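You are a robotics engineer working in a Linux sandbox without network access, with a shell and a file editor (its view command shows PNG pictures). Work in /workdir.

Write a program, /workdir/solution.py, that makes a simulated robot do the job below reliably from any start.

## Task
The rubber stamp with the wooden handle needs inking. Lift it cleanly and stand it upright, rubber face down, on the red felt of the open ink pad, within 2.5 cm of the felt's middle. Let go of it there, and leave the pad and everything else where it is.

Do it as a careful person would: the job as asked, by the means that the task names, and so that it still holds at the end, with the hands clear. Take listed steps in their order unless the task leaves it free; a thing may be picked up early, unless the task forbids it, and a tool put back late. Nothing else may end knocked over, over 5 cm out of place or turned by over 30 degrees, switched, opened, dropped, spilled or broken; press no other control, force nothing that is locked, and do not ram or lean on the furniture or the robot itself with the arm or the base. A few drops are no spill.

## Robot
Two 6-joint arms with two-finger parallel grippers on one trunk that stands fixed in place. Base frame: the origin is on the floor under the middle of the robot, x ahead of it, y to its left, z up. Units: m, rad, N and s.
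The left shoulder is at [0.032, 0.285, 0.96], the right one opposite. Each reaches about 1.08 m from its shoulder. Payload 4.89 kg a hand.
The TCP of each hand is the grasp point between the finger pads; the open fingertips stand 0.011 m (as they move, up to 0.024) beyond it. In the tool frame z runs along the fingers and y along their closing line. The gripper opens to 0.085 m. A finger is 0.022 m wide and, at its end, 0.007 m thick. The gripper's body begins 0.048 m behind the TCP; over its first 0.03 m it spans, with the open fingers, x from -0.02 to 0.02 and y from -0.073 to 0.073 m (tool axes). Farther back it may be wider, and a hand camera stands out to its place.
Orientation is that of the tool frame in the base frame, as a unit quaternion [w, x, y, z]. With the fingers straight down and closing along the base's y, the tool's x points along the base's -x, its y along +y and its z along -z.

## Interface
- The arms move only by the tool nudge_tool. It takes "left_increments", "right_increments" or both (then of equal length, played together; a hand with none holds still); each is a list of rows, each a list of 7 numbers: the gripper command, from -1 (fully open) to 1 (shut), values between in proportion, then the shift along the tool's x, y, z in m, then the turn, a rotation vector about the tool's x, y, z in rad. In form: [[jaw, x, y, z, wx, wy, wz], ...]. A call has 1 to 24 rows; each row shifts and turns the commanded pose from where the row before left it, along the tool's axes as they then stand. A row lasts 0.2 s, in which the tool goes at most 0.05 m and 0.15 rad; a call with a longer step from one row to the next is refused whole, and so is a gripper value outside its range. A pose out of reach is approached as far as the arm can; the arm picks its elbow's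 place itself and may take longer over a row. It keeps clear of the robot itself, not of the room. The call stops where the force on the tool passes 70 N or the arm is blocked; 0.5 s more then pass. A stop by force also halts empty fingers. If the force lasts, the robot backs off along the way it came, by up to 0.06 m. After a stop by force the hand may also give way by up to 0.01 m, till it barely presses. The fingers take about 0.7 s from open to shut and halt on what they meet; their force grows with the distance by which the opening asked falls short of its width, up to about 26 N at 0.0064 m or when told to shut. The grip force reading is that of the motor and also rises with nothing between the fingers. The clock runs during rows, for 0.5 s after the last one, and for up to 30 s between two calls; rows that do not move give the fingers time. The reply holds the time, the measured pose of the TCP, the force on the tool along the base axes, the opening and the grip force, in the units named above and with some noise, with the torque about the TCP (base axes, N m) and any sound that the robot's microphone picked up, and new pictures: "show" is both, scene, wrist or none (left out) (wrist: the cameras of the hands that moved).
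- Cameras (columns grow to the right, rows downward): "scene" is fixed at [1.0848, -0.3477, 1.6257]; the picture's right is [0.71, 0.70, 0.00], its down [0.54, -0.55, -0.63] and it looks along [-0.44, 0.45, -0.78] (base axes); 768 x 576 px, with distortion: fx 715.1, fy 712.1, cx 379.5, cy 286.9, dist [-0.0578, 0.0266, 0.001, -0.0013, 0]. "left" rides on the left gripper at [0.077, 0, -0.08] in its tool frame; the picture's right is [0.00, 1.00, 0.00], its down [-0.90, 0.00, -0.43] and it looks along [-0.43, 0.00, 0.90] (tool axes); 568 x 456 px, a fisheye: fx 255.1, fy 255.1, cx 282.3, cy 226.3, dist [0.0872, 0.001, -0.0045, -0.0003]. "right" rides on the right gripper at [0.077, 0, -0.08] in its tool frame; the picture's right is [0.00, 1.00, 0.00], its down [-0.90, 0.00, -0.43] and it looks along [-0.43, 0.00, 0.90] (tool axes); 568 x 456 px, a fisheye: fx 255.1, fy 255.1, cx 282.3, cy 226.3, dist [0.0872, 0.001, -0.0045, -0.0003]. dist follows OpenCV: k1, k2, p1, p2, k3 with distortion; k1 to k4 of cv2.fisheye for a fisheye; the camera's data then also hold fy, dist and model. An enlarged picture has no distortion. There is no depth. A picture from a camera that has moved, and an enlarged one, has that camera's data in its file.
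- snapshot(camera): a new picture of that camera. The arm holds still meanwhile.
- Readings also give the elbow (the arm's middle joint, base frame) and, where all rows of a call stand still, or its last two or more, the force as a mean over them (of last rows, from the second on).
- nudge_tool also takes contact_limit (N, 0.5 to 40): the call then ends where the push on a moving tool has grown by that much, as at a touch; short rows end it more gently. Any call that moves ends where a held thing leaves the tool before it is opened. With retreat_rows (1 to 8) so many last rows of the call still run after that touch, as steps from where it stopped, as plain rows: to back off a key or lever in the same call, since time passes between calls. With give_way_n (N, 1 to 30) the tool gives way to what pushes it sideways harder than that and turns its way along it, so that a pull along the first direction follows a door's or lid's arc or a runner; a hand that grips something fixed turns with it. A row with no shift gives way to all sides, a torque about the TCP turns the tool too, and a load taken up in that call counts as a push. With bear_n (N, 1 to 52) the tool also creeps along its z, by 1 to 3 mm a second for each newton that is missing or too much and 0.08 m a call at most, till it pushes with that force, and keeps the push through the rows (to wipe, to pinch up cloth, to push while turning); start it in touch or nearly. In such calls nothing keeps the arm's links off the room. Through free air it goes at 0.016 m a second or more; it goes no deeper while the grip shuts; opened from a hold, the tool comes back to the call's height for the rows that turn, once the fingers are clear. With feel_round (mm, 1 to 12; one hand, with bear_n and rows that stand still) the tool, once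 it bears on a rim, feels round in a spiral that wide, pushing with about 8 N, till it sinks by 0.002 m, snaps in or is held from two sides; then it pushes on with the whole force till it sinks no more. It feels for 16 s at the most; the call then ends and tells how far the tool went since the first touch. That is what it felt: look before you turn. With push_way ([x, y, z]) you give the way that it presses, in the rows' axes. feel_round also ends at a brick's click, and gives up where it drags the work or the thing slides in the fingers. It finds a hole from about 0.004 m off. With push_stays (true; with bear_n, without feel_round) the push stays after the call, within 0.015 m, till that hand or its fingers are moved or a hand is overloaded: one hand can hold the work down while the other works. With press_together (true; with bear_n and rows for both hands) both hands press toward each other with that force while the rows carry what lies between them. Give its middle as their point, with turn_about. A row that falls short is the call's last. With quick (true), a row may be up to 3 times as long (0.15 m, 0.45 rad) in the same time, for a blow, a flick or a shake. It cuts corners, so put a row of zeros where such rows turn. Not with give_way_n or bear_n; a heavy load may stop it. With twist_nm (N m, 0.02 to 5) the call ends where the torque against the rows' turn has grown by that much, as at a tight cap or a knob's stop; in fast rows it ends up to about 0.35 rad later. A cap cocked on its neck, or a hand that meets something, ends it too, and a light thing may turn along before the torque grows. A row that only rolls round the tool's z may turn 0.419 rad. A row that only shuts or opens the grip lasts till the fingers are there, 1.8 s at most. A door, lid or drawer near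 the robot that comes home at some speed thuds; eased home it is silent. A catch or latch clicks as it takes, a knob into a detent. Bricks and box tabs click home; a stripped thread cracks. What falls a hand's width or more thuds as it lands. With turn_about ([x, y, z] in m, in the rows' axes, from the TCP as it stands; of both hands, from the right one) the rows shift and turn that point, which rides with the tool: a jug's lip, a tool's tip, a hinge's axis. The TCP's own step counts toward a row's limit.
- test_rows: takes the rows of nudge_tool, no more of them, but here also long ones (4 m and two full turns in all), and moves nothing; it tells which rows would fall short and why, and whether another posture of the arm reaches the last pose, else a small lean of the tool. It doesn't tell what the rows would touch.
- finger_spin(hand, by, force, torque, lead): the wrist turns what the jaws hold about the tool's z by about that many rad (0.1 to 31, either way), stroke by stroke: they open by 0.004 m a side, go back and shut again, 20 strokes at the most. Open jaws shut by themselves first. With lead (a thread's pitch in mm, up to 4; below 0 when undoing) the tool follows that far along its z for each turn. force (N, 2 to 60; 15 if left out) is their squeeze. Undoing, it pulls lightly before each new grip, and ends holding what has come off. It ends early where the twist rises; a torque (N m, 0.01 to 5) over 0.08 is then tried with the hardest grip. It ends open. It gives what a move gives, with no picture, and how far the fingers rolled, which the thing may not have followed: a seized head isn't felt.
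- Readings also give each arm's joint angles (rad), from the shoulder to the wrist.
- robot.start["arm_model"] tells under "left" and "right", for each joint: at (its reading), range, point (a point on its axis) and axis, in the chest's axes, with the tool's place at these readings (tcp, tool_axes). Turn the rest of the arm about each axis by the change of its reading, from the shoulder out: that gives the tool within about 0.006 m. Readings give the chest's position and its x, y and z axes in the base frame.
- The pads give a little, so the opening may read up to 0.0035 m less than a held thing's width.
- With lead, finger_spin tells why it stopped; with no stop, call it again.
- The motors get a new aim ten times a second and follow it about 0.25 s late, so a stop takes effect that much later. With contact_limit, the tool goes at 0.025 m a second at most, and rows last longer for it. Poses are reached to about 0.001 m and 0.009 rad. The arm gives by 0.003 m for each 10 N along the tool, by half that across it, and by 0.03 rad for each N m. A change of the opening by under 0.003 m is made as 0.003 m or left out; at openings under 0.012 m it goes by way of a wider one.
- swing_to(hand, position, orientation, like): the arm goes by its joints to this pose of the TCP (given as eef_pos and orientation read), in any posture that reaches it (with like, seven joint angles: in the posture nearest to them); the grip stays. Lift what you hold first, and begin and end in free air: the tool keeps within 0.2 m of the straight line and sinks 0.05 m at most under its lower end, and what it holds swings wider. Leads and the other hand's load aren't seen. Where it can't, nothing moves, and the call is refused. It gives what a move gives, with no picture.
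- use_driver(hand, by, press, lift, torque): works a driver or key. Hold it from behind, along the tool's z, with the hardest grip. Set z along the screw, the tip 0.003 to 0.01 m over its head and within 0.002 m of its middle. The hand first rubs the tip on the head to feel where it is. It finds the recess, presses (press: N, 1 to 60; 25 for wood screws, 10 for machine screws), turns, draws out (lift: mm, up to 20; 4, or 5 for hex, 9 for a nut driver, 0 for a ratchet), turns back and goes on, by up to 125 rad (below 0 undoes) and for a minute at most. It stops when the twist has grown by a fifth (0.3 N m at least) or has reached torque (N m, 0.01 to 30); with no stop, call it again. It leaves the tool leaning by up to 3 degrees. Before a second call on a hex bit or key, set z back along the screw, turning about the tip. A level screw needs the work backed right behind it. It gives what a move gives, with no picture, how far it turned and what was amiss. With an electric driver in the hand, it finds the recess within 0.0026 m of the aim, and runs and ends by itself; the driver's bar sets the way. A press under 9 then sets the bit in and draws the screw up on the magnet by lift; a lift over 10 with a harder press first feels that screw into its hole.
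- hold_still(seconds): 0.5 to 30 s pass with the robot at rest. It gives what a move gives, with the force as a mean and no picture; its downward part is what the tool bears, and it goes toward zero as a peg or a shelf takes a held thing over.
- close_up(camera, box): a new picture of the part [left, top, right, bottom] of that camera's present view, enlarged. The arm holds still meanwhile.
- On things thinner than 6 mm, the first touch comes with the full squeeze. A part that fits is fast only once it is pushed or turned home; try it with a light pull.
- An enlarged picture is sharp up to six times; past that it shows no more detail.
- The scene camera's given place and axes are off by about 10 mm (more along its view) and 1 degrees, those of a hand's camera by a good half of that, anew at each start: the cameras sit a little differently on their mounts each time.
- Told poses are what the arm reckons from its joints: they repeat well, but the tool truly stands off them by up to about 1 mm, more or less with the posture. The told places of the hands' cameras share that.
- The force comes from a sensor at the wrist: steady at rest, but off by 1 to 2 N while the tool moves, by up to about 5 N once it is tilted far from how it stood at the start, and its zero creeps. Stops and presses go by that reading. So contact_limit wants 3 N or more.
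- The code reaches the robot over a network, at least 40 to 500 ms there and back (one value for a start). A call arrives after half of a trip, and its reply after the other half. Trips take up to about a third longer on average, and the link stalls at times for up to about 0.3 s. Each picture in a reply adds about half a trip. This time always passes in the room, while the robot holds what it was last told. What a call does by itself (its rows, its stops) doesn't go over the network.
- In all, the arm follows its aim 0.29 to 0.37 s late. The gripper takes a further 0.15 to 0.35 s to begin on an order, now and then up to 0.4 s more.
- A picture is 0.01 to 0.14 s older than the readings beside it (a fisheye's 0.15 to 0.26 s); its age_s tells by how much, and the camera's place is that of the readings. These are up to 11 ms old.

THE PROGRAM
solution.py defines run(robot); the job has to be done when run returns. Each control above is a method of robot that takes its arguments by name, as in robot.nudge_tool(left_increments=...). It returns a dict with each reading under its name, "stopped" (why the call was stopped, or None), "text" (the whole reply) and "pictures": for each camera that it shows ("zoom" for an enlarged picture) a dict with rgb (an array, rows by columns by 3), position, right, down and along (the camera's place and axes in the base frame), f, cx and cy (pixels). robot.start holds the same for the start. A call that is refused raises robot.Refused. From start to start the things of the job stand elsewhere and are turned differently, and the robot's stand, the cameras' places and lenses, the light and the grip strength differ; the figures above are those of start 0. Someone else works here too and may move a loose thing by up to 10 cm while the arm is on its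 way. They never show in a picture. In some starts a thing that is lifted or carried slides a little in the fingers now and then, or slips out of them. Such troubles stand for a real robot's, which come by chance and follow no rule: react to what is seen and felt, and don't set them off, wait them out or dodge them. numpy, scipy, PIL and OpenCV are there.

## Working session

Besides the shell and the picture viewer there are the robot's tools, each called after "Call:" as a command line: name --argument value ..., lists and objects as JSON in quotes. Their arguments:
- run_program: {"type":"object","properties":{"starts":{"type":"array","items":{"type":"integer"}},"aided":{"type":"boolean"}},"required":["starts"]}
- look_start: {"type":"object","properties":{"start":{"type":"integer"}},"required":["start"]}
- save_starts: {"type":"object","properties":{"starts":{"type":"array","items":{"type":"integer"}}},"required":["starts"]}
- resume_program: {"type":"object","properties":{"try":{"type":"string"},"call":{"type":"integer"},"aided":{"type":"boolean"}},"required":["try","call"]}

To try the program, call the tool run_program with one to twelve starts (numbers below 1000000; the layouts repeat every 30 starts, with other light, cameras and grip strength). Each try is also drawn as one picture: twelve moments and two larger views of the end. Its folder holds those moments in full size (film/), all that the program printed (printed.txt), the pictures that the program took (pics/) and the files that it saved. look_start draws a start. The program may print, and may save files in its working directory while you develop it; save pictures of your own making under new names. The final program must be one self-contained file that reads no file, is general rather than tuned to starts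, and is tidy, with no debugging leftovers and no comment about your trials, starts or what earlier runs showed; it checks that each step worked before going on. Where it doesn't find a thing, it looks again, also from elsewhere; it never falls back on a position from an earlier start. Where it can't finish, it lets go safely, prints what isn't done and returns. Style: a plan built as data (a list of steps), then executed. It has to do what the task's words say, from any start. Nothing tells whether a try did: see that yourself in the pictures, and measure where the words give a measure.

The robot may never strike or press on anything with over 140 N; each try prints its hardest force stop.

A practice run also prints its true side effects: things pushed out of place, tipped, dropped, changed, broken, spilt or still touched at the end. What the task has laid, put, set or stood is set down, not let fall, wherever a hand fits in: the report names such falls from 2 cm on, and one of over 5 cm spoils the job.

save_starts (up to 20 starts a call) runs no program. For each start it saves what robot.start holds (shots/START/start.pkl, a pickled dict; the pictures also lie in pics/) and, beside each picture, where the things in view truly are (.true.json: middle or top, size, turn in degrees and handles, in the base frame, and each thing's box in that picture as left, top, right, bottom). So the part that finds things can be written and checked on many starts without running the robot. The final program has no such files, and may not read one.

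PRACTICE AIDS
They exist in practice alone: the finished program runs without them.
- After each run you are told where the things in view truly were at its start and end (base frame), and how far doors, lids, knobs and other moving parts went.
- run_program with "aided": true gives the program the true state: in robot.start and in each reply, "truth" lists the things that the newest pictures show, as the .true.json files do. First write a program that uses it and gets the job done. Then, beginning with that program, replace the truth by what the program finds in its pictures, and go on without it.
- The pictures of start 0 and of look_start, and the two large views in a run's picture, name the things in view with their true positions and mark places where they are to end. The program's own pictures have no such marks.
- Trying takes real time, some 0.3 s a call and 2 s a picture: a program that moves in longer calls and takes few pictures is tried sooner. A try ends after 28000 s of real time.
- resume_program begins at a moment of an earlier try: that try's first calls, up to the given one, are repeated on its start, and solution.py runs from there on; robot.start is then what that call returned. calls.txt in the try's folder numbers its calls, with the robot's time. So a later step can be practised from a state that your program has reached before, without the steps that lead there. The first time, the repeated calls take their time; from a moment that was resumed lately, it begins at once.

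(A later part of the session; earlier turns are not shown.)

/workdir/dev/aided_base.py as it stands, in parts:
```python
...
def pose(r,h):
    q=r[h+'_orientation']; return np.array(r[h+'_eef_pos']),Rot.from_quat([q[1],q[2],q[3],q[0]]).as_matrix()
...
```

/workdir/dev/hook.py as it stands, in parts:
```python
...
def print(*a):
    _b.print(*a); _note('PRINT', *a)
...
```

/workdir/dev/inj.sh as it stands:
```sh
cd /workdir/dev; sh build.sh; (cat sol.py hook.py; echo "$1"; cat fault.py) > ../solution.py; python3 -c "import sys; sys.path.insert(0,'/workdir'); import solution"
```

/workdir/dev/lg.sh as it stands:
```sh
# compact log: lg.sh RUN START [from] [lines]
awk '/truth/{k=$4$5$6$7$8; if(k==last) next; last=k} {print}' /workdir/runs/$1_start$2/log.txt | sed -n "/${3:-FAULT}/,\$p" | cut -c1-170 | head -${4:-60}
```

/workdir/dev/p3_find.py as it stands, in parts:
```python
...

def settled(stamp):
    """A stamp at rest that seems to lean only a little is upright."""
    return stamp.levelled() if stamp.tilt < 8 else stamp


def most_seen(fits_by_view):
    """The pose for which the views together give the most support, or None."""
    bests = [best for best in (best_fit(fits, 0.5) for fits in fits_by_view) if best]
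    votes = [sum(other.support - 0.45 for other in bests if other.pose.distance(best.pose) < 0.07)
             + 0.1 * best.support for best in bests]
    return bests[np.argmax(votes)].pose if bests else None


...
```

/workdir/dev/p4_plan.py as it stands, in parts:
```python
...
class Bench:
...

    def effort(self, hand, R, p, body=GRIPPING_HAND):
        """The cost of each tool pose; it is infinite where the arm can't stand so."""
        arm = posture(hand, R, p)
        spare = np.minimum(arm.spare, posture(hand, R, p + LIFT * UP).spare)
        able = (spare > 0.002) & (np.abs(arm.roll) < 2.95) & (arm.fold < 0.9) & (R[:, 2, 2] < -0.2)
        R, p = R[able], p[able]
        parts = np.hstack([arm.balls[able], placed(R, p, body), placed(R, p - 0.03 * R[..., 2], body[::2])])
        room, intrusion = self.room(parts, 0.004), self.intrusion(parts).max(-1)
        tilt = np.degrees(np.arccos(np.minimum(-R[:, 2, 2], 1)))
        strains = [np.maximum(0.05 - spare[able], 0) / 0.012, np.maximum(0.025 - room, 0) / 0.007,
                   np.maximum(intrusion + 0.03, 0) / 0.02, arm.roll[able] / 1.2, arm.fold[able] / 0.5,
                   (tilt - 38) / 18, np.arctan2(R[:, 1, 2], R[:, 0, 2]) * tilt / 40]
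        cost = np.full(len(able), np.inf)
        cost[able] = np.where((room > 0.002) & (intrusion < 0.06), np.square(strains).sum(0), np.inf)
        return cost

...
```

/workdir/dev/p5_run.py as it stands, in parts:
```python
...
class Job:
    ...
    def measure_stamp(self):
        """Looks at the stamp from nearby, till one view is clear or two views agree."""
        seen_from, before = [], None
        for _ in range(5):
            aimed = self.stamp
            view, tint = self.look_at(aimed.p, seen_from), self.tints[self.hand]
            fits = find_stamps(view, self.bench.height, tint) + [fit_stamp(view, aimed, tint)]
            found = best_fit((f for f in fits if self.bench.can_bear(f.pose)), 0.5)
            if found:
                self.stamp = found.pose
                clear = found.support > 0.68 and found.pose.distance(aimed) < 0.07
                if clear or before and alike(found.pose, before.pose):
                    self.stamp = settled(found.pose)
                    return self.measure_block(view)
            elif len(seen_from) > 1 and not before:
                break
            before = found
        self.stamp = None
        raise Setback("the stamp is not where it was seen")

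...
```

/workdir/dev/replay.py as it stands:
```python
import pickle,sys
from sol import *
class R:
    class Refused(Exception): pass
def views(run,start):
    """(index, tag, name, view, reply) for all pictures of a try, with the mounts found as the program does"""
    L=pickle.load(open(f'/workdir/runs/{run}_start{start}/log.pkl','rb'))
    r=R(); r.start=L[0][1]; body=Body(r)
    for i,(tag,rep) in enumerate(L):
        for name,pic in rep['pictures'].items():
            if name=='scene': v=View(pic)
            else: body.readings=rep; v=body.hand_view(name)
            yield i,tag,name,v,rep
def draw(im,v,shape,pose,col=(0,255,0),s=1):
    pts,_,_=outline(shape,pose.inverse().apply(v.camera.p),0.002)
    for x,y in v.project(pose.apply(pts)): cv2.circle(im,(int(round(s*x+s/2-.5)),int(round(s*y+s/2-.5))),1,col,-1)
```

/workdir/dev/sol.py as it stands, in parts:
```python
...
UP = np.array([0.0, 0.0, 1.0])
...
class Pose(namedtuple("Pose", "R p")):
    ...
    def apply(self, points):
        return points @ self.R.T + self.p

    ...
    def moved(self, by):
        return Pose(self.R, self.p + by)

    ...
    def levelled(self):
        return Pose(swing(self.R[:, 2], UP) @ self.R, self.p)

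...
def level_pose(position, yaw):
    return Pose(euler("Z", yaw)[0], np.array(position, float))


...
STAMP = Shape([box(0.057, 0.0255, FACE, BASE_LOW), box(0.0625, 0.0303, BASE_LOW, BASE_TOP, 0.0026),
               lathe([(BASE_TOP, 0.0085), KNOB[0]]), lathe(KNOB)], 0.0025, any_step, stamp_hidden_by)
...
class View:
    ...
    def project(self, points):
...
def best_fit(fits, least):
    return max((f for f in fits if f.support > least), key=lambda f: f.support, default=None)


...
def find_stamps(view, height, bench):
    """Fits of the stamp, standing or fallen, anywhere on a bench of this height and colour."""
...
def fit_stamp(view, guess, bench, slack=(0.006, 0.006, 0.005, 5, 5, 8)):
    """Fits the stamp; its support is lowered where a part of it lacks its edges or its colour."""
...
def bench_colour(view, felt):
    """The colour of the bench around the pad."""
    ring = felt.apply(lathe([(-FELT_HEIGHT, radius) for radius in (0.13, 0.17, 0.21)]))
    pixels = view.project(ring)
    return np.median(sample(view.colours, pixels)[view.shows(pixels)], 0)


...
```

Call:
run_program --starts '[3,9,13,14,18,21,23,25]' --aided true

```text
start 3: the program ran to its end; ended at 215 s after 78 calls; force stops 0; side effects: none; picture: runs/012_start3/film.png
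truly, at the start (base frame, m): rubber stamp middle [0.92, -0.043, 0.919], turned 0.0 degrees; ink pad top [1.08, 0.223, 0.864], turned 126.0 degrees
truly, at the end (base frame, m): rubber stamp middle [1.079, 0.224, 0.903], turned 137.0 degrees; ink pad top [1.08, 0.223, 0.864], turned 126.0 degrees; thickness gauge lever middle [1.029, 0.398, 1.226], turned to -0.0 degrees (shut 0.0, open 70.0); thickness gauge probe middle [1.06, 0.45, 1.123], slid to -0.0 (shut 0.0, open 0.07); ink pad middle [1.051, 0.202, 0.858], turned 126.0 degrees; half-lap joint sample middle [0.92, -0.043, 0.865], turned 90.0 degrees
truly, parts that move: thickness gauge probe slides from 0 (shut) to 70 (open) mm: -0 at the start, -0 to -0 on the way, -0 at the end; thickness gauge lever turns from 0 (shut) to 70 (open) degrees: -0 at the start, -0 to -0 on the way, -0 at the end; thickness gauge switch switch turns from 0 (shut) to 90 (open) degrees: -0 at the start, -0 to -0 on the way, -0 at the end
Setback in the step to carry the stamp: injected drop.
Done: the stamp stands on the middle of the felt.

start 9: the program ran to its end; ended at 183 s after 76 calls; force stops 0; side effects: none; picture: runs/012_start9/film.png
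truly, at the start (base frame, m): rubber stamp middle [0.862, -0.08, 0.919], turned 0.0 degrees; ink pad top [0.866, 0.17, 0.864], turned -32.0 degrees; half-lap joint sample middle [0.862, -0.08, 0.865], turned 90.0 degrees
truly, at the end (base frame, m): rubber stamp middle [0.865, 0.171, 0.903], turned 153.0 degrees; ink pad top [0.866, 0.17, 0.864], turned -32.0 degrees; ink pad middle [0.885, 0.201, 0.858], turned -32.0 degrees; half-lap joint sample middle [0.862, -0.08, 0.865], turned 90.0 degrees; thickness gauge lever middle [1.029, 0.398, 1.226], turned to -0.0 degrees (shut 0.0, open 70.0); thickness gauge probe middle [1.06, 0.45, 1.123], slid to -0.0 (shut 0.0, open 0.07)
truly, parts that move: thickness gauge lever turns from 0 (shut) to 70 (open) degrees: -0 at the start, -0 to -0 on the way, -0 at the end; thickness gauge probe slides from 0 (shut) to 70 (open) mm: -0 at the start, -0 to -0 on the way, -0 at the end; thickness gauge switch switch turns from 0 (shut) to 90 (open) degrees: -0 at the start, -0 to -0 on the way, -0 at the end
Setback in the step to carry the stamp: injected drop.
Done: the stamp stands on the middle of the felt.

start 13: the program ran to its end; ended at 114 s after 51 calls; force stops 0; side effects: none; picture: runs/012_start13/film.png
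truly, at the start (base frame, m): rubber stamp middle [0.897, -0.13, 0.919], turned 0.0 degrees; ink pad top [0.939, 0.206, 0.864], turned -123.0 degrees; half-lap joint sample middle [0.897, -0.13, 0.865], turned 90.0 degrees
truly, at the end (base frame, m): rubber stamp middle [0.938, 0.208, 0.903], turned 58.0 degrees; ink pad top [0.939, 0.207, 0.864], turned -123.0 degrees; ink pad middle [0.969, 0.188, 0.858], turned -123.0 degrees; thickness gauge lever middle [1.079, 0.348, 1.226], turned to -0.0 degrees (shut 0.0, open 70.0); thickness gauge probe middle [1.11, 0.4, 1.123], slid to -0.0 (shut 0.0, open 0.07); half-lap joint sample middle [0.897, -0.13, 0.865], turned 90.0 degrees
truly, parts that move: thickness gauge probe slides from 0 (shut) to 70 (open) mm: -0 at the start, -0 to -0 on the way, -0 at the end; thickness gauge lever turns from 0 (shut) to 70 (open) degrees: -0 at the start, -0 to -0 on the way, -0 at the end; thickness gauge switch switch turns from 0 (shut) to 90 (open) degrees: -0 at the start, -0 to -0 on the way, -0 at the end
Setback in the step to carry the stamp: injected drop.
Done: the stamp stands on the middle of the felt.

start 14: the program ran to its end; ended at 123 s after 53 calls; force stops 0; side effects: none; picture: runs/012_start14/film.png
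truly, at the start (base frame, m): rubber stamp middle [0.87, 0.026, 0.919], turned 0.0 degrees; ink pad top [0.838, 0.289, 0.864], turned 21.0 degrees; ink pad middle [0.825, 0.323, 0.858], turned 21.0 degrees; half-lap joint sample middle [0.87, 0.026, 0.865], turned 90.0 degrees
truly, at the end (base frame, m): rubber stamp middle [0.836, 0.287, 0.903], turned 21.0 degrees; ink pad top [0.835, 0.287, 0.864], turned 20.0 degrees; ink pad middle [0.823, 0.321, 0.858], turned 20.0 degrees; thickness gauge lever middle [0.979, 0.398, 1.226], turned to -0.0 degrees (shut 0.0, open 70.0); thickness gauge probe middle [1.01, 0.45, 1.123], slid to -0.0 (shut 0.0, open 0.07); half-lap joint sample middle [0.87, 0.026, 0.865], turned 90.0 degrees; thickness gauge switch switch middle [0.939, 0.685, 0.892], turned to -0.0 degrees (shut 0.0, open 90.0)
truly, parts that move: thickness gauge lever turns from 0 (shut) to 70 (open) degrees: -0 at the start, -0 to -0 on the way, -0 at the end; thickness gauge probe slides from 0 (shut) to 70 (open) mm: -0 at the start, -0 to -0 on the way, -0 at the end; thickness gauge switch switch turns from 0 (shut) to 90 (open) degrees: -0 at the start, -0 to -0 on the way, -0 at the end
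Setback in the step to carry the stamp: injected drop.
Done: the stamp stands on the middle of the felt.

start 18: the program ran to its end; ended at 346 s after 109 calls; force stops 0; side effects: none; picture: runs/012_start18/film.png
truly, at the start (base frame, m): rubber stamp middle [0.903, -0.13, 0.919], turned 0.0 degrees; ink pad top [1.021, 0.173, 0.864], turned 94.0 degrees; half-lap joint sample middle [0.903, -0.13, 0.865], turned 90.0 degrees
truly, at the end (base frame, m): rubber stamp middle [1.021, 0.173, 0.903], turned -85.0 degrees; ink pad top [1.021, 0.173, 0.864], turned 94.0 degrees; ink pad middle [0.985, 0.17, 0.858], turned 94.0 degrees; thickness gauge lever middle [1.079, 0.348, 1.226], turned to -0.0 degrees (shut 0.0, open 70.0); thickness gauge probe middle [1.11, 0.4, 1.123], slid to -0.0 (shut 0.0, open 0.07); half-lap joint sample middle [0.903, -0.13, 0.865], turned 90.0 degrees
truly, parts that move: thickness gauge probe slides from 0 (shut) to 70 (open) mm: -0 at the start, -0 to -0 on the way, -0 at the end; thickness gauge lever turns from 0 (shut) to 70 (open) degrees: -0 at the start, -0 to -0 on the way, -0 at the end; thickness gauge switch switch turns from 0 (shut) to 90 (open) degrees: -0 at the start, -0 to -0 on the way, -0 at the end
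Setback in the step to carry the stamp: injected drop.
Setback in the step to choose a grip: no hand can take the stamp where it lies.
Setback in the step to choose a grip: no hand can take the stamp where it lies.
Setback in the step to choose a grip: no hand can take the stamp where it lies.
Done: the stamp stands on the middle of the felt.

start 21: the program ran to its end; ended at 281 s after 102 calls; force stops 0; side effects: none; picture: runs/012_start21/film.png
truly, at the start (base frame, m): rubber stamp middle [0.876, -0.03, 0.919], turned 0.0 degrees; ink pad top [0.976, 0.333, 0.864], turned 180.0 degrees; half-lap joint sample middle [0.876, -0.03, 0.865], turned 90.0 degrees
truly, at the end (base frame, m): rubber stamp middle [0.976, 0.333, 0.903], turned -179.0 degrees; ink pad top [0.976, 0.333, 0.864], turned 180.0 degrees; thickness gauge lever middle [1.029, 0.448, 1.226], turned to -0.0 degrees (shut 0.0, open 70.0); thickness gauge probe middle [1.06, 0.5, 1.123], slid to -0.0 (shut 0.0, open 0.07); ink pad middle [0.976, 0.297, 0.858], turned 180.0 degrees; half-lap joint sample middle [0.876, -0.03, 0.865], turned 90.0 degrees; thickness gauge switch switch middle [0.989, 0.735, 0.892], turned to -0.0 degrees (shut 0.0, open 90.0)
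truly, parts that move: thickness gauge probe slides from 0 (shut) to 70 (open) mm: -0 at the start, -0 to -0 on the way, -0 at the end; thickness gauge lever turns from 0 (shut) to 70 (open) degrees: -0 at the start, -0 to -0 on the way, -0 at the end; thickness gauge switch switch turns from 0 (shut) to 90 (open) degrees: -0 at the start, -0 to -0 on the way, -0 at the end; strapping machine switch switch turns from 0 (shut) to 90 (open) degrees: -0 at the start, -0 to -0 on the way, -0 at the end
Setback in the step to carry the stamp: injected drop.
Done: the stamp stands on the middle of the felt.

start 23: the program ran to its end; ended at 100 s after 48 calls; force stops 0; side effects: none; picture: runs/012_start23/film.png
truly, at the start (base frame, m): rubber stamp middle [0.959, -0.08, 0.919], turned 0.0 degrees; ink pad top [0.838, 0.212, 0.864], turned 128.0 degrees; ink pad middle [0.809, 0.19, 0.858], turned 128.0 degrees; half-lap joint sample middle [0.959, -0.08, 0.865], turned 90.0 degrees; strapping machine switch switch middle [0.699, -0.47, 0.72], turned to -0.0 degrees (shut 0.0, open 90.0)
truly, at the end (base frame, m): rubber stamp middle [0.835, 0.214, 0.903], turned -54.0 degrees; ink pad top [0.838, 0.212, 0.864], turned 128.0 degrees; ink pad middle [0.809, 0.19, 0.858], turned 128.0 degrees; thickness gauge lever middle [0.979, 0.398, 1.226], turned to -0.0 degrees (shut 0.0, open 70.0); thickness gauge probe middle [1.01, 0.45, 1.123], slid to -0.0 (shut 0.0, open 0.07); half-lap joint sample middle [0.959, -0.08, 0.865], turned 90.0 degrees
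truly, parts that move: strapping machine switch switch turns from 0 (shut) to 90 (open) degrees: -0 at the start, -0 to -0 on the way, -0 at the end; thickness gauge lever turns from 0 (shut) to 70 (open) degrees: -0 at the start, -0 to -0 on the way, -0 at the end; thickness gauge probe slides from 0 (shut) to 70 (open) mm: -0 at the start, -0 to -0 on the way, -0 at the end
Setback in the step to carry the stamp: stopped in row 14 (left hand): the held thing left the tool.
Done: the stamp stands on the middle of the felt.

start 25: the program ran to its end; ended at 127 s after 55 calls; force stops 0; side effects: none; picture: runs/012_start25/film.png
truly, at the start (base frame, m): rubber stamp middle [0.848, -0.13, 0.919], turned 0.0 degrees; ink pad top [0.826, 0.085, 0.864], turned -35.0 degrees; ink pad middle [0.847, 0.115, 0.858], turned -35.0 degrees
truly, at the end (base frame, m): rubber stamp middle [0.826, 0.085, 0.903], turned -35.0 degrees; ink pad top [0.826, 0.085, 0.864], turned -35.0 degrees; ink pad middle [0.847, 0.115, 0.858], turned -35.0 degrees; half-lap joint sample middle [0.848, -0.13, 0.865], turned 90.0 degrees; thickness gauge lever middle [1.029, 0.348, 1.226], turned to -0.0 degrees (shut 0.0, open 70.0); thickness gauge probe middle [1.06, 0.4, 1.123], slid to -0.0 (shut 0.0, open 0.07)
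truly, parts that move: thickness gauge lever turns from 0 (shut) to 70 (open) degrees: -0 at the start, -0 to -0 on the way, -0 at the end; thickness gauge probe slides from 0 (shut) to 70 (open) mm: -0 at the start, -0 to -0 on the way, -0 at the end
Setback in the step to carry the stamp: injected drop.
Done: the stamp stands on the middle of the felt.
```

```bash
cd /workdir; for s in 3 9 18 21; do echo "== $s"; sh dev/lg.sh 012 $s FAULT 400 | grep -E "FAULT|choose|held|^grip|PRINT|^let go|^look at the stamp" | cut -c1-150; done; for s in 13 14 23 25; do echo "== $s"; sh dev/lg.sh 012 $s "^lift" 400 | grep -E "truth|choose" | sed -n 1,6p| cut -c1-150; done
```

```text
== 3
   FAULT drop at 47 tilt 25.967466810339502
PRINT Setback in the step to carry the stamp: injected drop.
look at the stamp | call 34 t=94 cpu 6.3 | left [0.932 0.224 1.009] az-60 t24 _ w0.0851 | stamp [0.938 0.221 0.869] y-16 t109
      choose_transfer 155.3 left final=False rest [0.894 0.143 0.866] y-40 t107 tool [0.924 0.118 0.914] az-41 t33 _
grip the stamp | call 42 t=117 cpu 0.0 | left [0.971 0.206 0.917] az-22 t38 _ w0.0304 | stamp [0.938 0.219 0.867] y-22 t112
      find_held [0.059 0.003 0.016] pitch -72.6 0.82
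      choose_transfer 85.0 left final=False rest [0.89  0.137 0.866] y-20 t107 tool [0.928 0.124 0.912] az-19 t34 _
      find_held [0.059 0.003 0.018] pitch -75.4 0.83
let go | call 49 t=135 cpu 0.0 | left [0.929 0.124 0.915] az-21 t32 _ w0.0564 | stamp [0.891 0.137 0.868] y-20 t107
look at the stamp | call 55 t=148 cpu 2.2 | left [0.888 0.137 1.008] az-10 t24 _ w0.0851 | stamp [0.891 0.135 0.863] y-16 t108
      choose_transfer 46.7 left final=True rest [1.077 0.223 0.924] y-42 t0 tool [1.068 0.229 0.927] az-24 t56 _
grip the stamp | call 64 t=176 cpu 0.0 | left [0.886 0.139 0.875] az-37 t55 ^ w0.0304 | stamp [0.89  0.135 0.867] y-21 t106
      find_held [-0.004 -0.     0.011] pitch 54.1 0.88
      choose_transfer 14.6 left final=True rest [1.077 0.223 0.924] y-42 t0 tool [1.068 0.229 0.927] az-24 t56 _
      find_held [-0.004 -0.001  0.011] pitch 54.1 0.84
let go | call 72 t=201 cpu 0.0 | left [1.07  0.23  0.927] az-24 t55 _ w0.0559 | stamp [1.079 0.223 0.925] y-42 t0
look at the stamp | call 78 t=214 cpu 2.0 | left [0.977 0.223 1.09 ] az0 t46 _ w0.0849 | stamp [1.079 0.223 0.922] y-43 t0
PRINT Done: the stamp stands on the middle of the felt.
== 9
   FAULT drop at 34 tilt 35.460073905342526
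PRINT Setback in the step to carry the stamp: injected drop.
look at the stamp | call 34 t=78 cpu 6.6 | left [0.697 0.074 1.015] az-10 t36 _ w0.0851 | stamp [0.743 0.066 0.864] y-129 t89
      choose_transfer 163.9 left final=False rest [0.864 0.421 0.865] y170 t89 tool [0.881 0.366 0.877] az-9 t11 _
grip the stamp | call 42 t=103 cpu 0.0 | left [0.798 0.055 0.877] az52 t11 _ w0.0170 | stamp [0.741 0.067 0.866] y-129 t89
      find_held [0.03  0.052 0.007] pitch -63.9 0.85
      choose_transfer 83.0 left final=False rest [0.864 0.421 0.865] y170 t89 tool [0.881 0.364 0.877] az-9 t11 _
      find_held [0.03  0.052 0.007] pitch -57.7 0.82
let go | call 49 t=123 cpu 0.0 | left [0.881 0.364 0.878] az-9 t12 _ w0.0559 | stamp [0.864 0.421 0.866] y170 t89
look at the stamp | call 55 t=136 cpu 1.9 | left [0.862 0.42  1.005] az29 t24 _ w0.0851 | stamp [0.865 0.42  0.864] y169 t89
      choose_transfer 33.2 left final=True rest [0.865 0.171 0.924] y148 t0 tool [0.858 0.16  0.929] az58 t59 _
grip the stamp | call 63 t=155 cpu 0.0 | left [0.864 0.424 0.878] az-100 t28 ^ w0.0311 | stamp [0.864 0.42  0.867] y169 t87
      find_held [-0.003  0.     0.013] pitch 59.8 0.87
      choose_transfer 11.2 left final=True rest [0.865 0.171 0.924] y154 t0 tool [0.859 0.159 0.928] az63 t60 _
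      find_held [-0.003  0.     0.012] pitch 58.9 0.80
let go | call 70 t=171 cpu 0.0 | left [0.86  0.16  0.928] az63 t59 _ w0.0562 | stamp [0.866 0.171 0.925] y154 t0
look at the stamp | call 76 t=183 cpu 2.2 | left [0.864 0.172 1.064] az-20 t24 _ w0.0851 | stamp [0.862 0.172 0.929] y153 t0
PRINT Done: the stamp stands on the middle of the felt.
== 18
   FAULT drop at 15 tilt 38.906770151808736
PRINT Setback in the step to carry the stamp: injected drop.
look at the stamp | call 32 t=91 cpu 4.1 | left [0.958 0.084 1.012] az-40 t36 _ w0.0850 | stamp [0.991 0.051 0.863] y145 t89
      choose_transfer None
PRINT Setback in the step to choose a grip: no hand can take the stamp where it lies.
look at the stamp | call 42 t=126 cpu 1.8 | left [0.952 0.068 1.01 ] az-10 t36 _ w0.0850 | stamp [0.993 0.052 0.862] y145 t89
      choose_transfer None
PRINT Setback in the step to choose a grip: no hand can take the stamp where it lies.
look at the stamp | call 52 t=161 cpu 2.1 | left [0.95  0.073 1.003] az-10 t36 _ w0.0850 | stamp [0.992 0.052 0.863] y144 t90
      choose_transfer None
PRINT Setback in the step to choose a grip: no hand can take the stamp where it lies.
look at the stamp | call 62 t=196 cpu 2.0 | left [0.951 0.068 1.01 ] az-10 t36 _ w0.0850 | stamp [0.993 0.052 0.862] y144 t89
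      choose_transfer 169.5 left final=False rest [0.889 0.319 0.867] y-150 t89 tool [0.887 0.258 0.878] az30 t26 ^
grip the stamp | call 72 t=230 cpu 0.0 | left [0.936 0.03  0.881] az-45 t21 ^ w0.0176 | stamp [0.99  0.053 0.866] y144 t88
      find_held [ 0.023 -0.053  0.023] pitch -2.8 0.92
      choose_transfer 77.9 left final=False rest [0.889 0.319 0.867] y-150 t89 tool [0.889 0.258 0.881] az28 t21 ^
      find_held [ 0.023 -0.053  0.023] pitch 4.2 0.92
let go | call 81 t=265 cpu 0.0 | left [0.89  0.258 0.88 ] az30 t20 ^ w0.0562 | stamp [0.889 0.319 0.866] y-150 t89
look at the stamp | call 87 t=283 cpu 2.0 | left [0.886 0.318 1.005] az0 t24 _ w0.0850 | stamp [0.89  0.318 0.864] y-150 t90
      choose_transfer 30.3 left final=True rest [1.019 0.173 0.926] y94 t0 tool [1.009 0.173 0.932] az5 t35 _
grip the stamp | call 95 t=309 cpu 0.0 | left [0.887 0.322 0.874] az-60 t55 ^ w0.0310 | stamp [0.89  0.318 0.865] y-150 t89
      find_held [-0.005 -0.     0.01 ] pitch 35.3 0.86
      choose_transfer 2.7 left final=True rest [1.019 0.173 0.926] y94 t0 tool [1.009 0.173 0.931] az5 t35 _
      find_held [-0.005 -0.     0.01 ] pitch 35.7 0.71
let go | call 103 t=332 cpu 0.0 | left [1.011 0.172 0.93 ] az6 t36 _ w0.0562 | stamp [1.021 0.173 0.925] y95 t0
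look at the stamp | call 109 t=346 cpu 2.2 | left [0.977 0.181 1.076] az-9 t36 _ w0.0853 | stamp [1.018 0.173 0.925] y95 t0
PRINT Done: the stamp stands on the middle of the felt.
== 21
   FAULT drop at 1 tilt 32.68382755113545
PRINT Setback in the step to carry the stamp: injected drop.
look at the stamp | call 31 t=82 cpu 4.1 | left [ 0.983 -0.012  1.025] az-30 t46 _ w0.0847 | stamp [ 1.069 -0.062  0.862] y61 t90
      choose_transfer 175.4 right final=False rest [0.866 0.15  0.866] y-80 t107 tool [0.865 0.109 0.914] az-8 t31 _
grip the stamp | call 42 t=115 cpu 0.0 | right [ 1.005 -0.064  0.871] az54 t61 ^ w0.0171 | stamp [ 1.069 -0.061  0.865] y60 t83
      find_held [0.011 0.052 0.033] pitch -54.0 0.62
      choose_transfer 74.1 right final=False rest [0.86  0.148 0.866] y-60 t107 tool [0.871 0.11  0.914] az-2 t34 _
      find_held [0.01  0.052 0.033] pitch 163.9 0.84
let go | call 50 t=139 cpu 0.0 | right [0.875 0.11  0.915] az2 t32 _ w0.0559 | stamp [0.86  0.148 0.867] y-60 t107
look at the stamp | call 56 t=152 cpu 3.6 | right [0.838 0.11  1.019] az60 t36 _ w0.0847 | stamp [0.861 0.148 0.862] y-62 t108
      choose_transfer 139.0 left final=False rest [0.92  0.137 0.869] y-20 t107 tool [0.957 0.124 0.917] az-20 t34 _
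grip the stamp | call 65 t=186 cpu 0.0 | left [0.878 0.114 0.914] az-60 t36 _ w0.0300 | stamp [0.859 0.148 0.865] y-60 t109
      find_held [ 0.059 -0.001  0.015] pitch -71.7 0.91
      choose_transfer 68.4 left final=False rest [0.92  0.137 0.869] y-20 t107 tool [0.958 0.123 0.916] az-18 t35 _
      find_held [ 0.06  -0.001  0.016] pitch -72.2 0.81
let go | call 72 t=205 cpu 0.0 | left [0.957 0.123 0.914] az-18 t35 _ w0.0559 | stamp [0.92  0.137 0.867] y-20 t107
look at the stamp | call 78 t=218 cpu 2.0 | left [0.916 0.137 1.008] az-10 t24 _ w0.0847 | stamp [0.921 0.136 0.863] y-18 t108
      choose_transfer 29.8 left final=True rest [0.974 0.334 0.924] y-0 t0 tool [0.963 0.333 0.927] az6 t53 _
grip the stamp | call 88 t=246 cpu 0.0 | left [0.914 0.139 0.876] az-26 t56 ^ w0.0312 | stamp [0.92  0.137 0.866] y-16 t108
      find_held [-0.004  0.     0.012] pitch 52.6 0.87
      choose_transfer 4.4 left final=True rest [0.974 0.334 0.924] y-0 t0 tool [0.962 0.333 0.928] az6 t53 _
      find_held [-0.004  0.     0.012] pitch 53.0 0.81
let go | call 96 t=268 cpu 0.0 | left [0.964 0.332 0.928] az7 t53 _ w0.0559 | stamp [0.976 0.334 0.925] y0 t0
look at the stamp | call 102 t=281 cpu 2.0 | left [0.932 0.334 1.076] az-1 t36 _ w0.0851 | stamp [0.969 0.333 0.928] y-179 t0
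PRINT Done: the stamp stands on the middle of the felt.
== 13
      choose_transfer 1.3 left final=True rest [0.937 0.206 0.925] y57 t0 tool [0.938 0.206 0.922] az24 t41 _
      call 21 truth [0.936, 0.201, 0.946] 57.0 1
      call 22 truth [0.936, 0.199, 0.954] 53.0 31
      call 23 truth [0.953, 0.217, 0.925] 57.0 0
      call 24 truth [0.954, 0.225, 0.925] 57.0 0
      choose_transfer 0.2 left final=True rest [0.937 0.207 0.925] y57 t0 tool [0.937 0.207 0.924] az4 t40 _
== 14
      choose_transfer 3.0 left final=True rest [0.838 0.289 0.924] y-159 t0 tool [0.838 0.288 0.923] az31 t21 _
      call 21 truth [0.838, 0.283, 0.947] 20.0 1
      call 22 truth [0.839, 0.284, 0.955] 16.0 31
      call 23 truth [0.827, 0.262, 0.926] 3.0 4
      call 24 truth [0.821, 0.262, 0.926] 13.0 6
      choose_transfer 4.5 left final=True rest [0.835 0.287 0.923] y20 t0 tool [0.835 0.287 0.923] az-24 t15 _
== 23
      choose_transfer 7.5 left final=True rest [0.837 0.213 0.926] y128 t0 tool [0.837 0.213 0.925] az-77 t50 _
      call 21 truth [0.903, 0.063, 0.911] -24.0 0
      choose_transfer 2.8 left final=True rest [0.837 0.213 0.925] y128 t0 tool [0.837 0.213 0.924] az-47 t25 _
      call 36 truth [0.903, 0.063, 0.952] -24.0 0
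      choose_transfer 2.2 left final=True rest [0.837 0.213 0.925] y128 t0 tool [0.837 0.212 0.924] az-46 t26 _
      call 38 truth [0.836, 0.214, 0.948] -52.0 1
== 25
      choose_transfer 2.5 left final=True rest [0.826 0.086 0.924] y-35 t0 tool [0.827 0.086 0.924] az-65 t31 _
      call 21 truth [0.827, 0.075, 0.948] -33.0 0
      call 22 truth [0.827, 0.075, 0.956] -29.0 31
      call 23 truth [0.83, 0.092, 0.925] -36.0 0
      call 24 truth [0.825, 0.093, 0.925] -37.0 0
      call 25 truth [0.824, 0.093, 0.925] -37.0 0
```

```bash
cd /workdir/dev; python3 - <<'EOF'
f=open('p3_find.py').read()
old=f[f.index("def settled"):f.index("def most_seen")]
f=f.replace(old,''); open('p3_find.py','w').write(f)
p=open('p4_plan.py').read()
p=p.replace('''    def effort(self''','''    def settled(self, stamp):
        """A stamp at rest is upright if it seems to lean only a little, and is not sunk into the bench."""
        stamp = stamp.levelled() if stamp.tilt < 8 else stamp
        return stamp.moved(max(0, self.height - stamp.apply(STAMP.points)[:, 2].min()) * UP)

    def effort(self''')
open('p4_plan.py','w').write(p)
s=open('p5_run.py').read().replace("settled(found.pose)","self.bench.settled(found.pose)"); open('p5_run.py','w').write(s)
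EOF
sh inj.sh "_DROPS=0; _SEED=1; _TILT=(25,40); _MODES=['stamp','felt']"
```

```text
(no output)
```

Call:
run_program --starts '[8,10,16,17,20,22,26,27]' --aided true

```text
start 8: the program ran to its end; ended at 118 s after 44 calls; force stops 0; side effects: none; picture: runs/013_start8/film.png
truly, at the start (base frame, m): rubber stamp middle [1.013, -0.13, 0.919], turned 0.0 degrees; ink pad top [0.864, 0.171, 0.864], turned -83.0 degrees; ink pad middle [0.9, 0.175, 0.858], turned -83.0 degrees; thickness gauge lever middle [0.979, 0.348, 1.226], turned to -0.0 degrees (shut 0.0, open 70.0); thickness gauge probe middle [1.01, 0.4, 1.123], slid to -0.0 (shut 0.0, open 0.07)
truly, at the end (base frame, m): rubber stamp middle [0.863, 0.17, 0.903], turned 91.0 degrees; ink pad top [0.864, 0.171, 0.864], turned -83.0 degrees; ink pad middle [0.9, 0.175, 0.858], turned -83.0 degrees; thickness gauge lever middle [0.979, 0.348, 1.226], turned to -0.0 degrees (shut 0.0, open 70.0); thickness gauge probe middle [1.01, 0.4, 1.123], slid to -0.0 (shut 0.0, open 0.07); half-lap joint sample middle [1.013, -0.13, 0.865], turned 90.0 degrees
truly, parts that move: thickness gauge lever turns from 0 (shut) to 70 (open) degrees: -0 at the start, -0 to -0 on the way, -0 at the end; thickness gauge probe slides from 0 (shut) to 70 (open) mm: -0 at the start, -0 to -0 on the way, -0 at the end
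Setback in the step to come near the stamp: the stamp is no longer as it was seen.
Done: the stamp stands on the middle of the felt.

start 10: the program ran to its end; ended at 119 s after 47 calls; force stops 0; side effects: none; picture: runs/013_start10/film.png
truly, at the start (base frame, m): rubber stamp middle [0.832, -0.13, 0.919], turned 0.0 degrees; ink pad top [0.98, -0.143, 0.864], turned 16.0 degrees
truly, at the end (base frame, m): rubber stamp middle [0.98, -0.143, 0.903], turned 16.0 degrees; ink pad top [0.98, -0.143, 0.864], turned 16.0 degrees; ink pad middle [0.97, -0.108, 0.858], turned 16.0 degrees; half-lap joint sample middle [0.832, -0.13, 0.865], turned 90.0 degrees; inspection card middle [1.3, -0.1, 0.851], turned 0.0 degrees
truly, parts that move: strapping machine switch switch turns from 0 (shut) to 90 (open) degrees: -0 at the start, -0 to -0 on the way, -0 at the end
Setback in the step to come near the stamp: the stamp is no longer as it was seen.
Done: the stamp stands on the middle of the felt.

start 16: the program ran to its end; ended at 119 s after 48 calls; force stops 0; side effects: none; picture: runs/013_start16/film.png
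truly, at the start (base frame, m): rubber stamp middle [0.805, -0.13, 0.919], turned 0.0 degrees; ink pad top [0.763, 0.155, 0.864], turned 31.0 degrees; half-lap joint sample middle [0.805, -0.13, 0.865], turned 90.0 degrees; ink pad middle [0.744, 0.186, 0.858], turned 31.0 degrees; strapping machine switch switch middle [0.699, -0.52, 0.72], turned to -0.0 degrees (shut 0.0, open 90.0)
truly, at the end (base frame, m): rubber stamp middle [0.764, 0.155, 0.903], turned 31.0 degrees; ink pad top [0.763, 0.155, 0.864], turned 31.0 degrees; ink pad middle [0.744, 0.186, 0.858], turned 31.0 degrees; thickness gauge lever middle [0.979, 0.348, 1.226], turned to -0.0 degrees (shut 0.0, open 70.0); half-lap joint sample middle [0.805, -0.13, 0.865], turned 90.0 degrees; thickness gauge probe middle [1.01, 0.4, 1.123], slid to -0.0 (shut 0.0, open 0.07)
truly, parts that move: strapping machine switch switch turns from 0 (shut) to 90 (open) degrees: -0 at the start, -0 to -0 on the way, -0 at the end; thickness gauge lever turns from 0 (shut) to 70 (open) degrees: -0 at the start, -0 to -0 on the way, -0 at the end; thickness gauge probe slides from 0 (shut) to 70 (open) mm: -0 at the start, -0 to -0 on the way, -0 at the end
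Setback in the step to come near the stamp: the stamp is no longer as it was seen.
Done: the stamp stands on the middle of the felt.

start 17: the program ran to its end; ended at 169 s after 67 calls; force stops 0; side effects: none; picture: runs/013_start17/film.png
truly, at the start (base frame, m): rubber stamp middle [0.838, -0.08, 0.919], turned 0.0 degrees; ink pad top [1.05, -0.036, 0.864], turned 3.0 degrees; half-lap joint sample middle [0.838, -0.08, 0.865], turned 90.0 degrees; strapping machine switch switch middle [0.749, -0.47, 0.72], turned to -0.0 degrees (shut 0.0, open 90.0)
truly, at the end (base frame, m): rubber stamp middle [1.049, -0.037, 0.903], turned 2.0 degrees; ink pad top [1.05, -0.036, 0.864], turned 3.0 degrees; half-lap joint sample middle [0.838, -0.08, 0.865], turned 90.0 degrees; ink pad middle [1.048, 0.0, 0.858], turned 3.0 degrees; inspection card middle [1.25, -0.05, 0.851], turned 0.0 degrees
truly, parts that move: strapping machine switch switch turns from 0 (shut) to 90 (open) degrees: -0 at the start, -0 to -0 on the way, -0 at the end; thickness gauge probe slides from 0 (shut) to 70 (open) mm: -0 at the start, -0 to -0 on the way, -0 at the end; thickness gauge lever turns from 0 (shut) to 70 (open) degrees: -0 at the start, -0 to -0 on the way, -0 at the end
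Setback in the step to come near the stamp: the stamp is no longer as it was seen.
Done: the stamp stands on the middle of the felt.

start 20: the program ran to its end; ended at 238 s after 93 calls; force stops 0; side effects: none; picture: runs/013_start20/film.png
truly, at the start (base frame, m): rubber stamp middle [0.943, -0.08, 0.919], turned 0.0 degrees; ink pad top [0.838, -0.023, 0.864], turned 108.0 degrees; ink pad middle [0.804, -0.034, 0.858], turned 108.0 degrees
truly, at the end (base frame, m): rubber stamp middle [0.838, -0.023, 0.903], turned -72.0 degrees; ink pad top [0.838, -0.023, 0.864], turned 108.0 degrees; ink pad middle [0.804, -0.034, 0.858], turned 108.0 degrees; half-lap joint sample middle [0.943, -0.08, 0.865], turned 90.0 degrees; inspection card middle [1.2, -0.05, 0.851], turned 0.0 degrees
truly, parts that move: thickness gauge lever turns from 0 (shut) to 70 (open) degrees: -0 at the start, -0 to -0 on the way, -0 at the end
Setback in the step to come near the stamp: the stamp is no longer as it was seen.
Done: the stamp stands on the middle of the felt.

start 22: the program ran to its end; ended at 118 s after 47 calls; force stops 0; side effects: none; picture: runs/013_start22/film.png
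truly, at the start (base frame, m): rubber stamp middle [0.956, -0.08, 0.919], turned 0.0 degrees; ink pad top [0.805, 0.048, 0.864], turned 113.0 degrees; ink pad middle [0.772, 0.034, 0.858], turned 113.0 degrees
truly, at the end (base frame, m): rubber stamp middle [0.806, 0.049, 0.903], turned 114.0 degrees; ink pad top [0.805, 0.048, 0.864], turned 113.0 degrees; ink pad middle [0.772, 0.034, 0.858], turned 113.0 degrees; half-lap joint sample middle [0.956, -0.08, 0.865], turned 90.0 degrees; thickness gauge lever middle [0.979, 0.398, 1.226], turned to -0.0 degrees (shut 0.0, open 70.0)
truly, parts that move: thickness gauge lever turns from 0 (shut) to 70 (open) degrees: -0 at the start, -0 to -0 on the way, -0 at the end; thickness gauge probe slides from 0 (shut) to 70 (open) mm: -0 at the start, -0 to -0 on the way, -0 at the end
Setback in the step to come near the stamp: the stamp is no longer as it was seen.
Done: the stamp stands on the middle of the felt.

start 26: the program ran to its end; ended at 122 s after 47 calls; force stops 0; side effects: none; picture: runs/013_start26/film.png
truly, at the start (base frame, m): rubber stamp middle [0.815, -0.13, 0.919], turned 0.0 degrees; ink pad top [0.824, 0.274, 0.864], turned -50.0 degrees; half-lap joint sample middle [0.815, -0.13, 0.865], turned 90.0 degrees
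truly, at the end (base frame, m): rubber stamp middle [0.824, 0.273, 0.903], turned 129.0 degrees; ink pad top [0.824, 0.274, 0.864], turned -50.0 degrees; ink pad middle [0.852, 0.297, 0.858], turned -50.0 degrees; thickness gauge lever middle [1.029, 0.348, 1.226], turned to -0.0 degrees (shut 0.0, open 70.0); thickness gauge probe middle [1.06, 0.4, 1.123], slid to -0.0 (shut 0.0, open 0.07); thickness gauge switch switch middle [0.989, 0.635, 0.892], turned to -0.0 degrees (shut 0.0, open 90.0)
truly, parts that move: thickness gauge lever turns from 0 (shut) to 70 (open) degrees: -0 at the start, -0 to -0 on the way, -0 at the end; thickness gauge probe slides from 0 (shut) to 70 (open) mm: -0 at the start, -0 to -0 on the way, -0 at the end; thickness gauge switch switch turns from 0 (shut) to 90 (open) degrees: -0 at the start, -0 to -0 on the way, -0 at the end
Setback in the step to come near the stamp: the stamp is no longer as it was seen.
Done: the stamp stands on the middle of the felt.

start 27: the program ran to its end; ended at 123 s after 46 calls; force stops 0; side effects: none; picture: runs/013_start27/film.png
truly, at the start (base frame, m): rubber stamp middle [0.73, -0.08, 0.919], turned 0.0 degrees; ink pad top [0.744, 0.336, 0.864], turned -113.0 degrees; ink pad middle [0.777, 0.322, 0.858], turned -113.0 degrees
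truly, at the end (base frame, m): rubber stamp middle [0.744, 0.335, 0.903], turned -113.0 degrees; ink pad top [0.744, 0.336, 0.864], turned -113.0 degrees; ink pad middle [0.777, 0.322, 0.858], turned -113.0 degrees; thickness gauge lever middle [0.979, 0.398, 1.226], turned to -0.0 degrees (shut 0.0, open 70.0); thickness gauge probe middle [1.01, 0.45, 1.123], slid to -0.0 (shut 0.0, open 0.07); thickness gauge switch switch middle [0.939, 0.685, 0.892], turned to -0.0 degrees (shut 0.0, open 90.0)
truly, parts that move: thickness gauge lever turns from 0 (shut) to 70 (open) degrees: -0 at the start, -0 to -0 on the way, -0 at the end; thickness gauge probe slides from 0 (shut) to 70 (open) mm: -0 at the start, -0 to -0 on the way, -0 at the end; thickness gauge switch switch turns from 0 (shut) to 90 (open) degrees: -0 at the start, -0 to -0 on the way, -0 at the end; strapping machine switch switch turns from 0 (shut) to 90 (open) degrees: -0 at the start, -0 to -0 on the way, -0 at the end
Setback in the step to come near the stamp: the stamp is no longer as it was seen.
Done: the stamp stands on the middle of the felt.
```

```bash
cd /workdir; for s in 17 20; do echo "== $s"; sh dev/lg.sh 013 $s "^lift" 400 | grep -E "FAULT|choose|felt|^grip|PRINT|^let go|^look at the stamp" | cut -c1-130| head -36; done; for s in 8 10 16 22 26 27; do echo "== $s"; sh dev/lg.sh 013 $s "FAULT" 400 | grep -E "FAULT|find_felt|best_fit" | sed -n '2p;8,11p' | cut -c1-130; done
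```

```text
== 17
   FAULT belief off by [0.067 0.031]
      choose_transfer 326.7 right final=False rest [0.9  0.16 0.91] y0 t0 tool [0.9   0.16  0.908] az20 t54 _
let go | call 36 t=97 cpu 0.0 | right [0.901 0.161 0.909] az19 t55 _ w0.0564 | stamp [0.901 0.161 0.91 ] y-0 t0
      find_felt [ 1.046 -0.037  0.863] y3 t0 0.84/1.00
      find_felt [ 1.048 -0.039  0.863] y2 t0 0.87/1.00
look at the felt | call 42 t=110 cpu 0.6 | right [ 0.981 -0.115  1.029] az50 t46 _ w0.0853 | stamp [0.901 0.161 0.91 ] y-0 t0
look at the stamp | call 46 t=121 cpu 5.2 | right [0.865 0.142 1.056] az31 t36 _ w0.0853 | stamp [0.903 0.162 0.91 ] y-177 t0
      choose_transfer 7.9 right final=True rest [ 1.048 -0.039  0.924] y-178 t0 tool [ 1.048 -0.039  0.923] az24 t55 _
grip the stamp | call 54 t=141 cpu 0.0 | right [0.901 0.16  0.909] az23 t55 _ w0.0307 | stamp [0.9   0.161 0.91 ] y-180 t0
      choose_transfer 6.3 right final=True rest [ 1.048 -0.039  0.924] y-178 t0 tool [ 1.047 -0.039  0.923] az25 t56 _
      find_felt [ 1.049 -0.037  0.863] y2 t0 0.93/0.82
let go | call 61 t=158 cpu 0.0 | right [ 1.049 -0.037  0.923] az25 t56 _ w0.0567 | stamp [ 1.049 -0.037  0.925] y-178 t0
      find_felt [ 1.047 -0.038  0.863] y3 t0 0.79/1.00
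look at the felt | call 65 t=166 cpu 0.3 | right [ 0.949 -0.054  1.03 ] az10 t46 _ w0.0853 | stamp [ 1.049 -0.037  0.925] y-178 t0
look at the stamp | call 67 t=169 cpu 2.1 | right [ 0.948 -0.054  1.09 ] az10 t46 _ w0.0853 | stamp [ 1.05  -0.037  0.92 ] y-180 t
PRINT Done: the stamp stands on the middle of the felt.
== 20
   FAULT belief off by [-0.031 -0.03 ]
      choose_transfer 7.7 right final=True rest [ 0.807 -0.053  0.924] y-85 t0 tool [ 0.808 -0.054  0.922] az-61 t36 _
      find_felt [ 0.839 -0.022  0.863] y108 t0 0.91/0.75
      choose_transfer 5.7 right final=True rest [ 0.839 -0.022  0.924] y-72 t0 tool [ 0.84  -0.024  0.922] az-47 t35 _
      find_felt [ 0.839 -0.023  0.863] y109 t0 0.86/0.73
let go | call 36 t=92 cpu 0.0 | right [ 0.839 -0.024  0.924] az-44 t35 _ w0.0561 | stamp [ 0.838 -0.022  0.924] y-71 t0
      find_felt [ 0.838 -0.023  0.862] y109 t0 0.74/1.00
look at the felt | call 40 t=102 cpu 0.3 | right [ 0.837 -0.025  1.004] az50 t24 _ w0.0851 | stamp [ 0.838 -0.022  0.924] y-71 t0
look at the stamp | call 42 t=106 cpu 3.0 | right [ 0.837 -0.024  1.064] az50 t24 _ w0.0851 | stamp [ 0.842 -0.019  0.915] y109 t0
      choose_transfer 2.2 left final=True rest [ 0.838 -0.023  0.923] y109 t0 tool [ 0.838 -0.023  0.922] az-45 t25 _
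grip the stamp | call 52 t=137 cpu 0.0 | left [ 0.839 -0.023  0.924] az-45 t25 _ w0.0308 | stamp [ 0.839 -0.024  0.924] y109 t0
      choose_transfer 1.6 left final=True rest [ 0.838 -0.023  0.923] y109 t0 tool [ 0.836 -0.022  0.926] az-40 t17 _
      find_felt [ 0.839 -0.023  0.863] y109 t0 0.83/0.67
      choose_transfer 1.5 left final=True rest [ 0.839 -0.023  0.923] y109 t0 tool [ 0.839 -0.023  0.922] az-44 t27 _
      find_felt [ 0.839 -0.022  0.863] y109 t0 0.86/0.72
let go | call 61 t=155 cpu 0.0 | left [ 0.838 -0.023  0.924] az-43 t27 _ w0.0561 | stamp [ 0.839 -0.023  0.924] y109 t0
      find_felt [ 0.838 -0.022  0.863] y109 t0 0.71/1.00
look at the felt | call 65 t=163 cpu 0.3 | left [ 0.838 -0.02   1.003] az-50 t24 _ w0.0851 | stamp [ 0.839 -0.023  0.924] y109 t0
look at the stamp | call 70 t=180 cpu 5.7 | right [ 0.837 -0.02   1.066] az60 t24 _ w0.0851 | stamp [ 0.843 -0.016  0.915] y108 t0
      choose_transfer 2.5 left final=True rest [ 0.838 -0.022  0.923] y109 t0 tool [ 0.838 -0.022  0.922] az-34 t20 _
grip the stamp | call 80 t=211 cpu 0.0 | left [ 0.839 -0.019  0.925] az-31 t20 _ w0.0312 | stamp [ 0.84  -0.02   0.925] y108 t0
      choose_transfer 1.7 left final=True rest [ 0.838 -0.022  0.923] y109 t0 tool [ 0.837 -0.021  0.923] az-31 t20 _
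      find_felt [ 0.838 -0.022  0.863] y109 t0 0.88/0.71
let go | call 87 t=226 cpu 0.0 | left [ 0.836 -0.022  0.924] az-18 t22 _ w0.0568 | stamp [ 0.838 -0.023  0.925] y109 t0
      find_felt [ 0.838 -0.022  0.863] y109 t0 0.74/1.00
look at the felt | call 91 t=234 cpu 0.3 | left [ 0.837 -0.02   1.003] az-50 t24 _ w0.0851 | stamp [ 0.838 -0.023  0.925] y109 t0
look at the stamp | call 93 t=238 cpu 2.2 | left [ 0.836 -0.022  1.065] az-50 t24 _ w0.0851 | stamp [ 0.836 -0.021  0.926] y107 t0
PRINT Done: the stamp stands on the middle of the felt.
== 8
      best_fit [ 1.016 -0.21   0.936] y3 t5 0.09
      best_fit [ 1.013 -0.132  0.941] y180 t0 0.86
   FAULT belief off by [-0.055 -0.064]
      find_felt [0.866 0.17  0.864] y-83 t0 0.97/0.65
      find_felt [0.865 0.168 0.863] y-83 t0 0.84/0.77
== 10
      best_fit [ 0.779 -0.052  0.943] y-4 t3 0.13
      best_fit [ 0.832 -0.13   0.941] y-0 t0 0.91
   FAULT belief off by [0.027 0.015]
      find_felt [ 0.979 -0.143  0.862] y16 t0 0.83/0.88
      find_felt [ 0.979 -0.143  0.863] y16 t0 0.89/0.87
== 16
      best_fit [ 0.797 -0.198  0.941] y1 t4 0.36
      best_fit [ 0.805 -0.129  0.942] y0 t0 0.69
   FAULT belief off by [ 0.065 -0.07 ]
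      find_felt [0.763 0.155 0.866] y31 t0 0.92/0.59
      find_felt [0.763 0.156 0.864] y31 t0 0.89/0.66
== 22
      best_fit [ 0.955 -0.045  0.938] y177 t5 0.15
      best_fit [ 0.957 -0.08   0.94 ] y-0 t1 0.89
   FAULT belief off by [0.018 0.043]
      find_felt [0.805 0.048 0.863] y114 t0 0.95/0.74
      find_felt [0.805 0.048 0.862] y114 t0 0.85/0.76
== 26
      best_fit [ 0.758 -0.183  0.933] y180 t1 0.11
      best_fit [ 0.815 -0.131  0.94 ] y179 t1 0.80
   FAULT belief off by [0.017 0.065]
      find_felt [0.824 0.272 0.863] y-50 t0 0.94/0.76
      find_felt [0.823 0.273 0.862] y-50 t0 0.92/0.71
== 27
      best_fit [ 0.684 -0.109  0.942] y0 t2 0.19
   FAULT belief off by [-0.062  0.024]
      find_felt [0.745 0.336 0.863] y-113 t0 0.85/1.00
      find_felt [0.745 0.336 0.863] y-113 t0 0.85/0.75
      find_felt [0.742 0.336 0.862] y-113 t0 0.78/1.00
```

```bash
cd /workdir/dev; cat > t5.py <<'EOF'
from replay import *
np.set_printoptions(precision=3,suppress=True)
felt=level_pose([0.838,-0.023,0.864],108); S=level_pose([0.838,-0.023,0.925],108); ims=[]; on=False
for i,tag,name,v,rep in views('013',20):
    if tag=='carry the stamp': on=True
    if on and tag=='look at the stamp':
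        tint=bench_colour(v,felt)
        fits=find_stamps(v,0.85,tint)+[fit_stamp(v,S,tint)]
        b=best_fit(fits,0); print(i,name,b.pose.p,round(b.support,2),'from truth',fits[-1].pose.p,round(fits[-1].support,2))
        im=np.ascontiguousarray(rep['pictures'][name]['rgb'][...,::-1]); im=cv2.resize(im,None,fx=3,fy=3,interpolation=cv2.INTER_CUBIC); draw(im,v,STAMP,b.pose,s=3)
        x,y=(3*v.project(S.p-0.03*UP)).astype(int); ims.append(im[y-150:y+150,x-150:x+150])
cv2.imwrite('a.png',np.hstack(ims))
EOF
export OMP_NUM_THREADS=1 OPENBLAS_NUM_THREADS=1; python3 t5.py
```

```text
16 right [ 0.845 -0.015  0.908] 0.71 from truth [ 0.837 -0.025  0.926] 0.58
24 left [ 0.847 -0.024  0.912] 0.68 from truth [ 0.838 -0.019  0.927] 0.65
25 right [ 0.846 -0.013  0.91 ] 0.71 from truth [ 0.839 -0.023  0.927] 0.61
32 left [ 0.836 -0.021  0.926] 0.71 from truth [ 0.836 -0.02   0.927] 0.71
```

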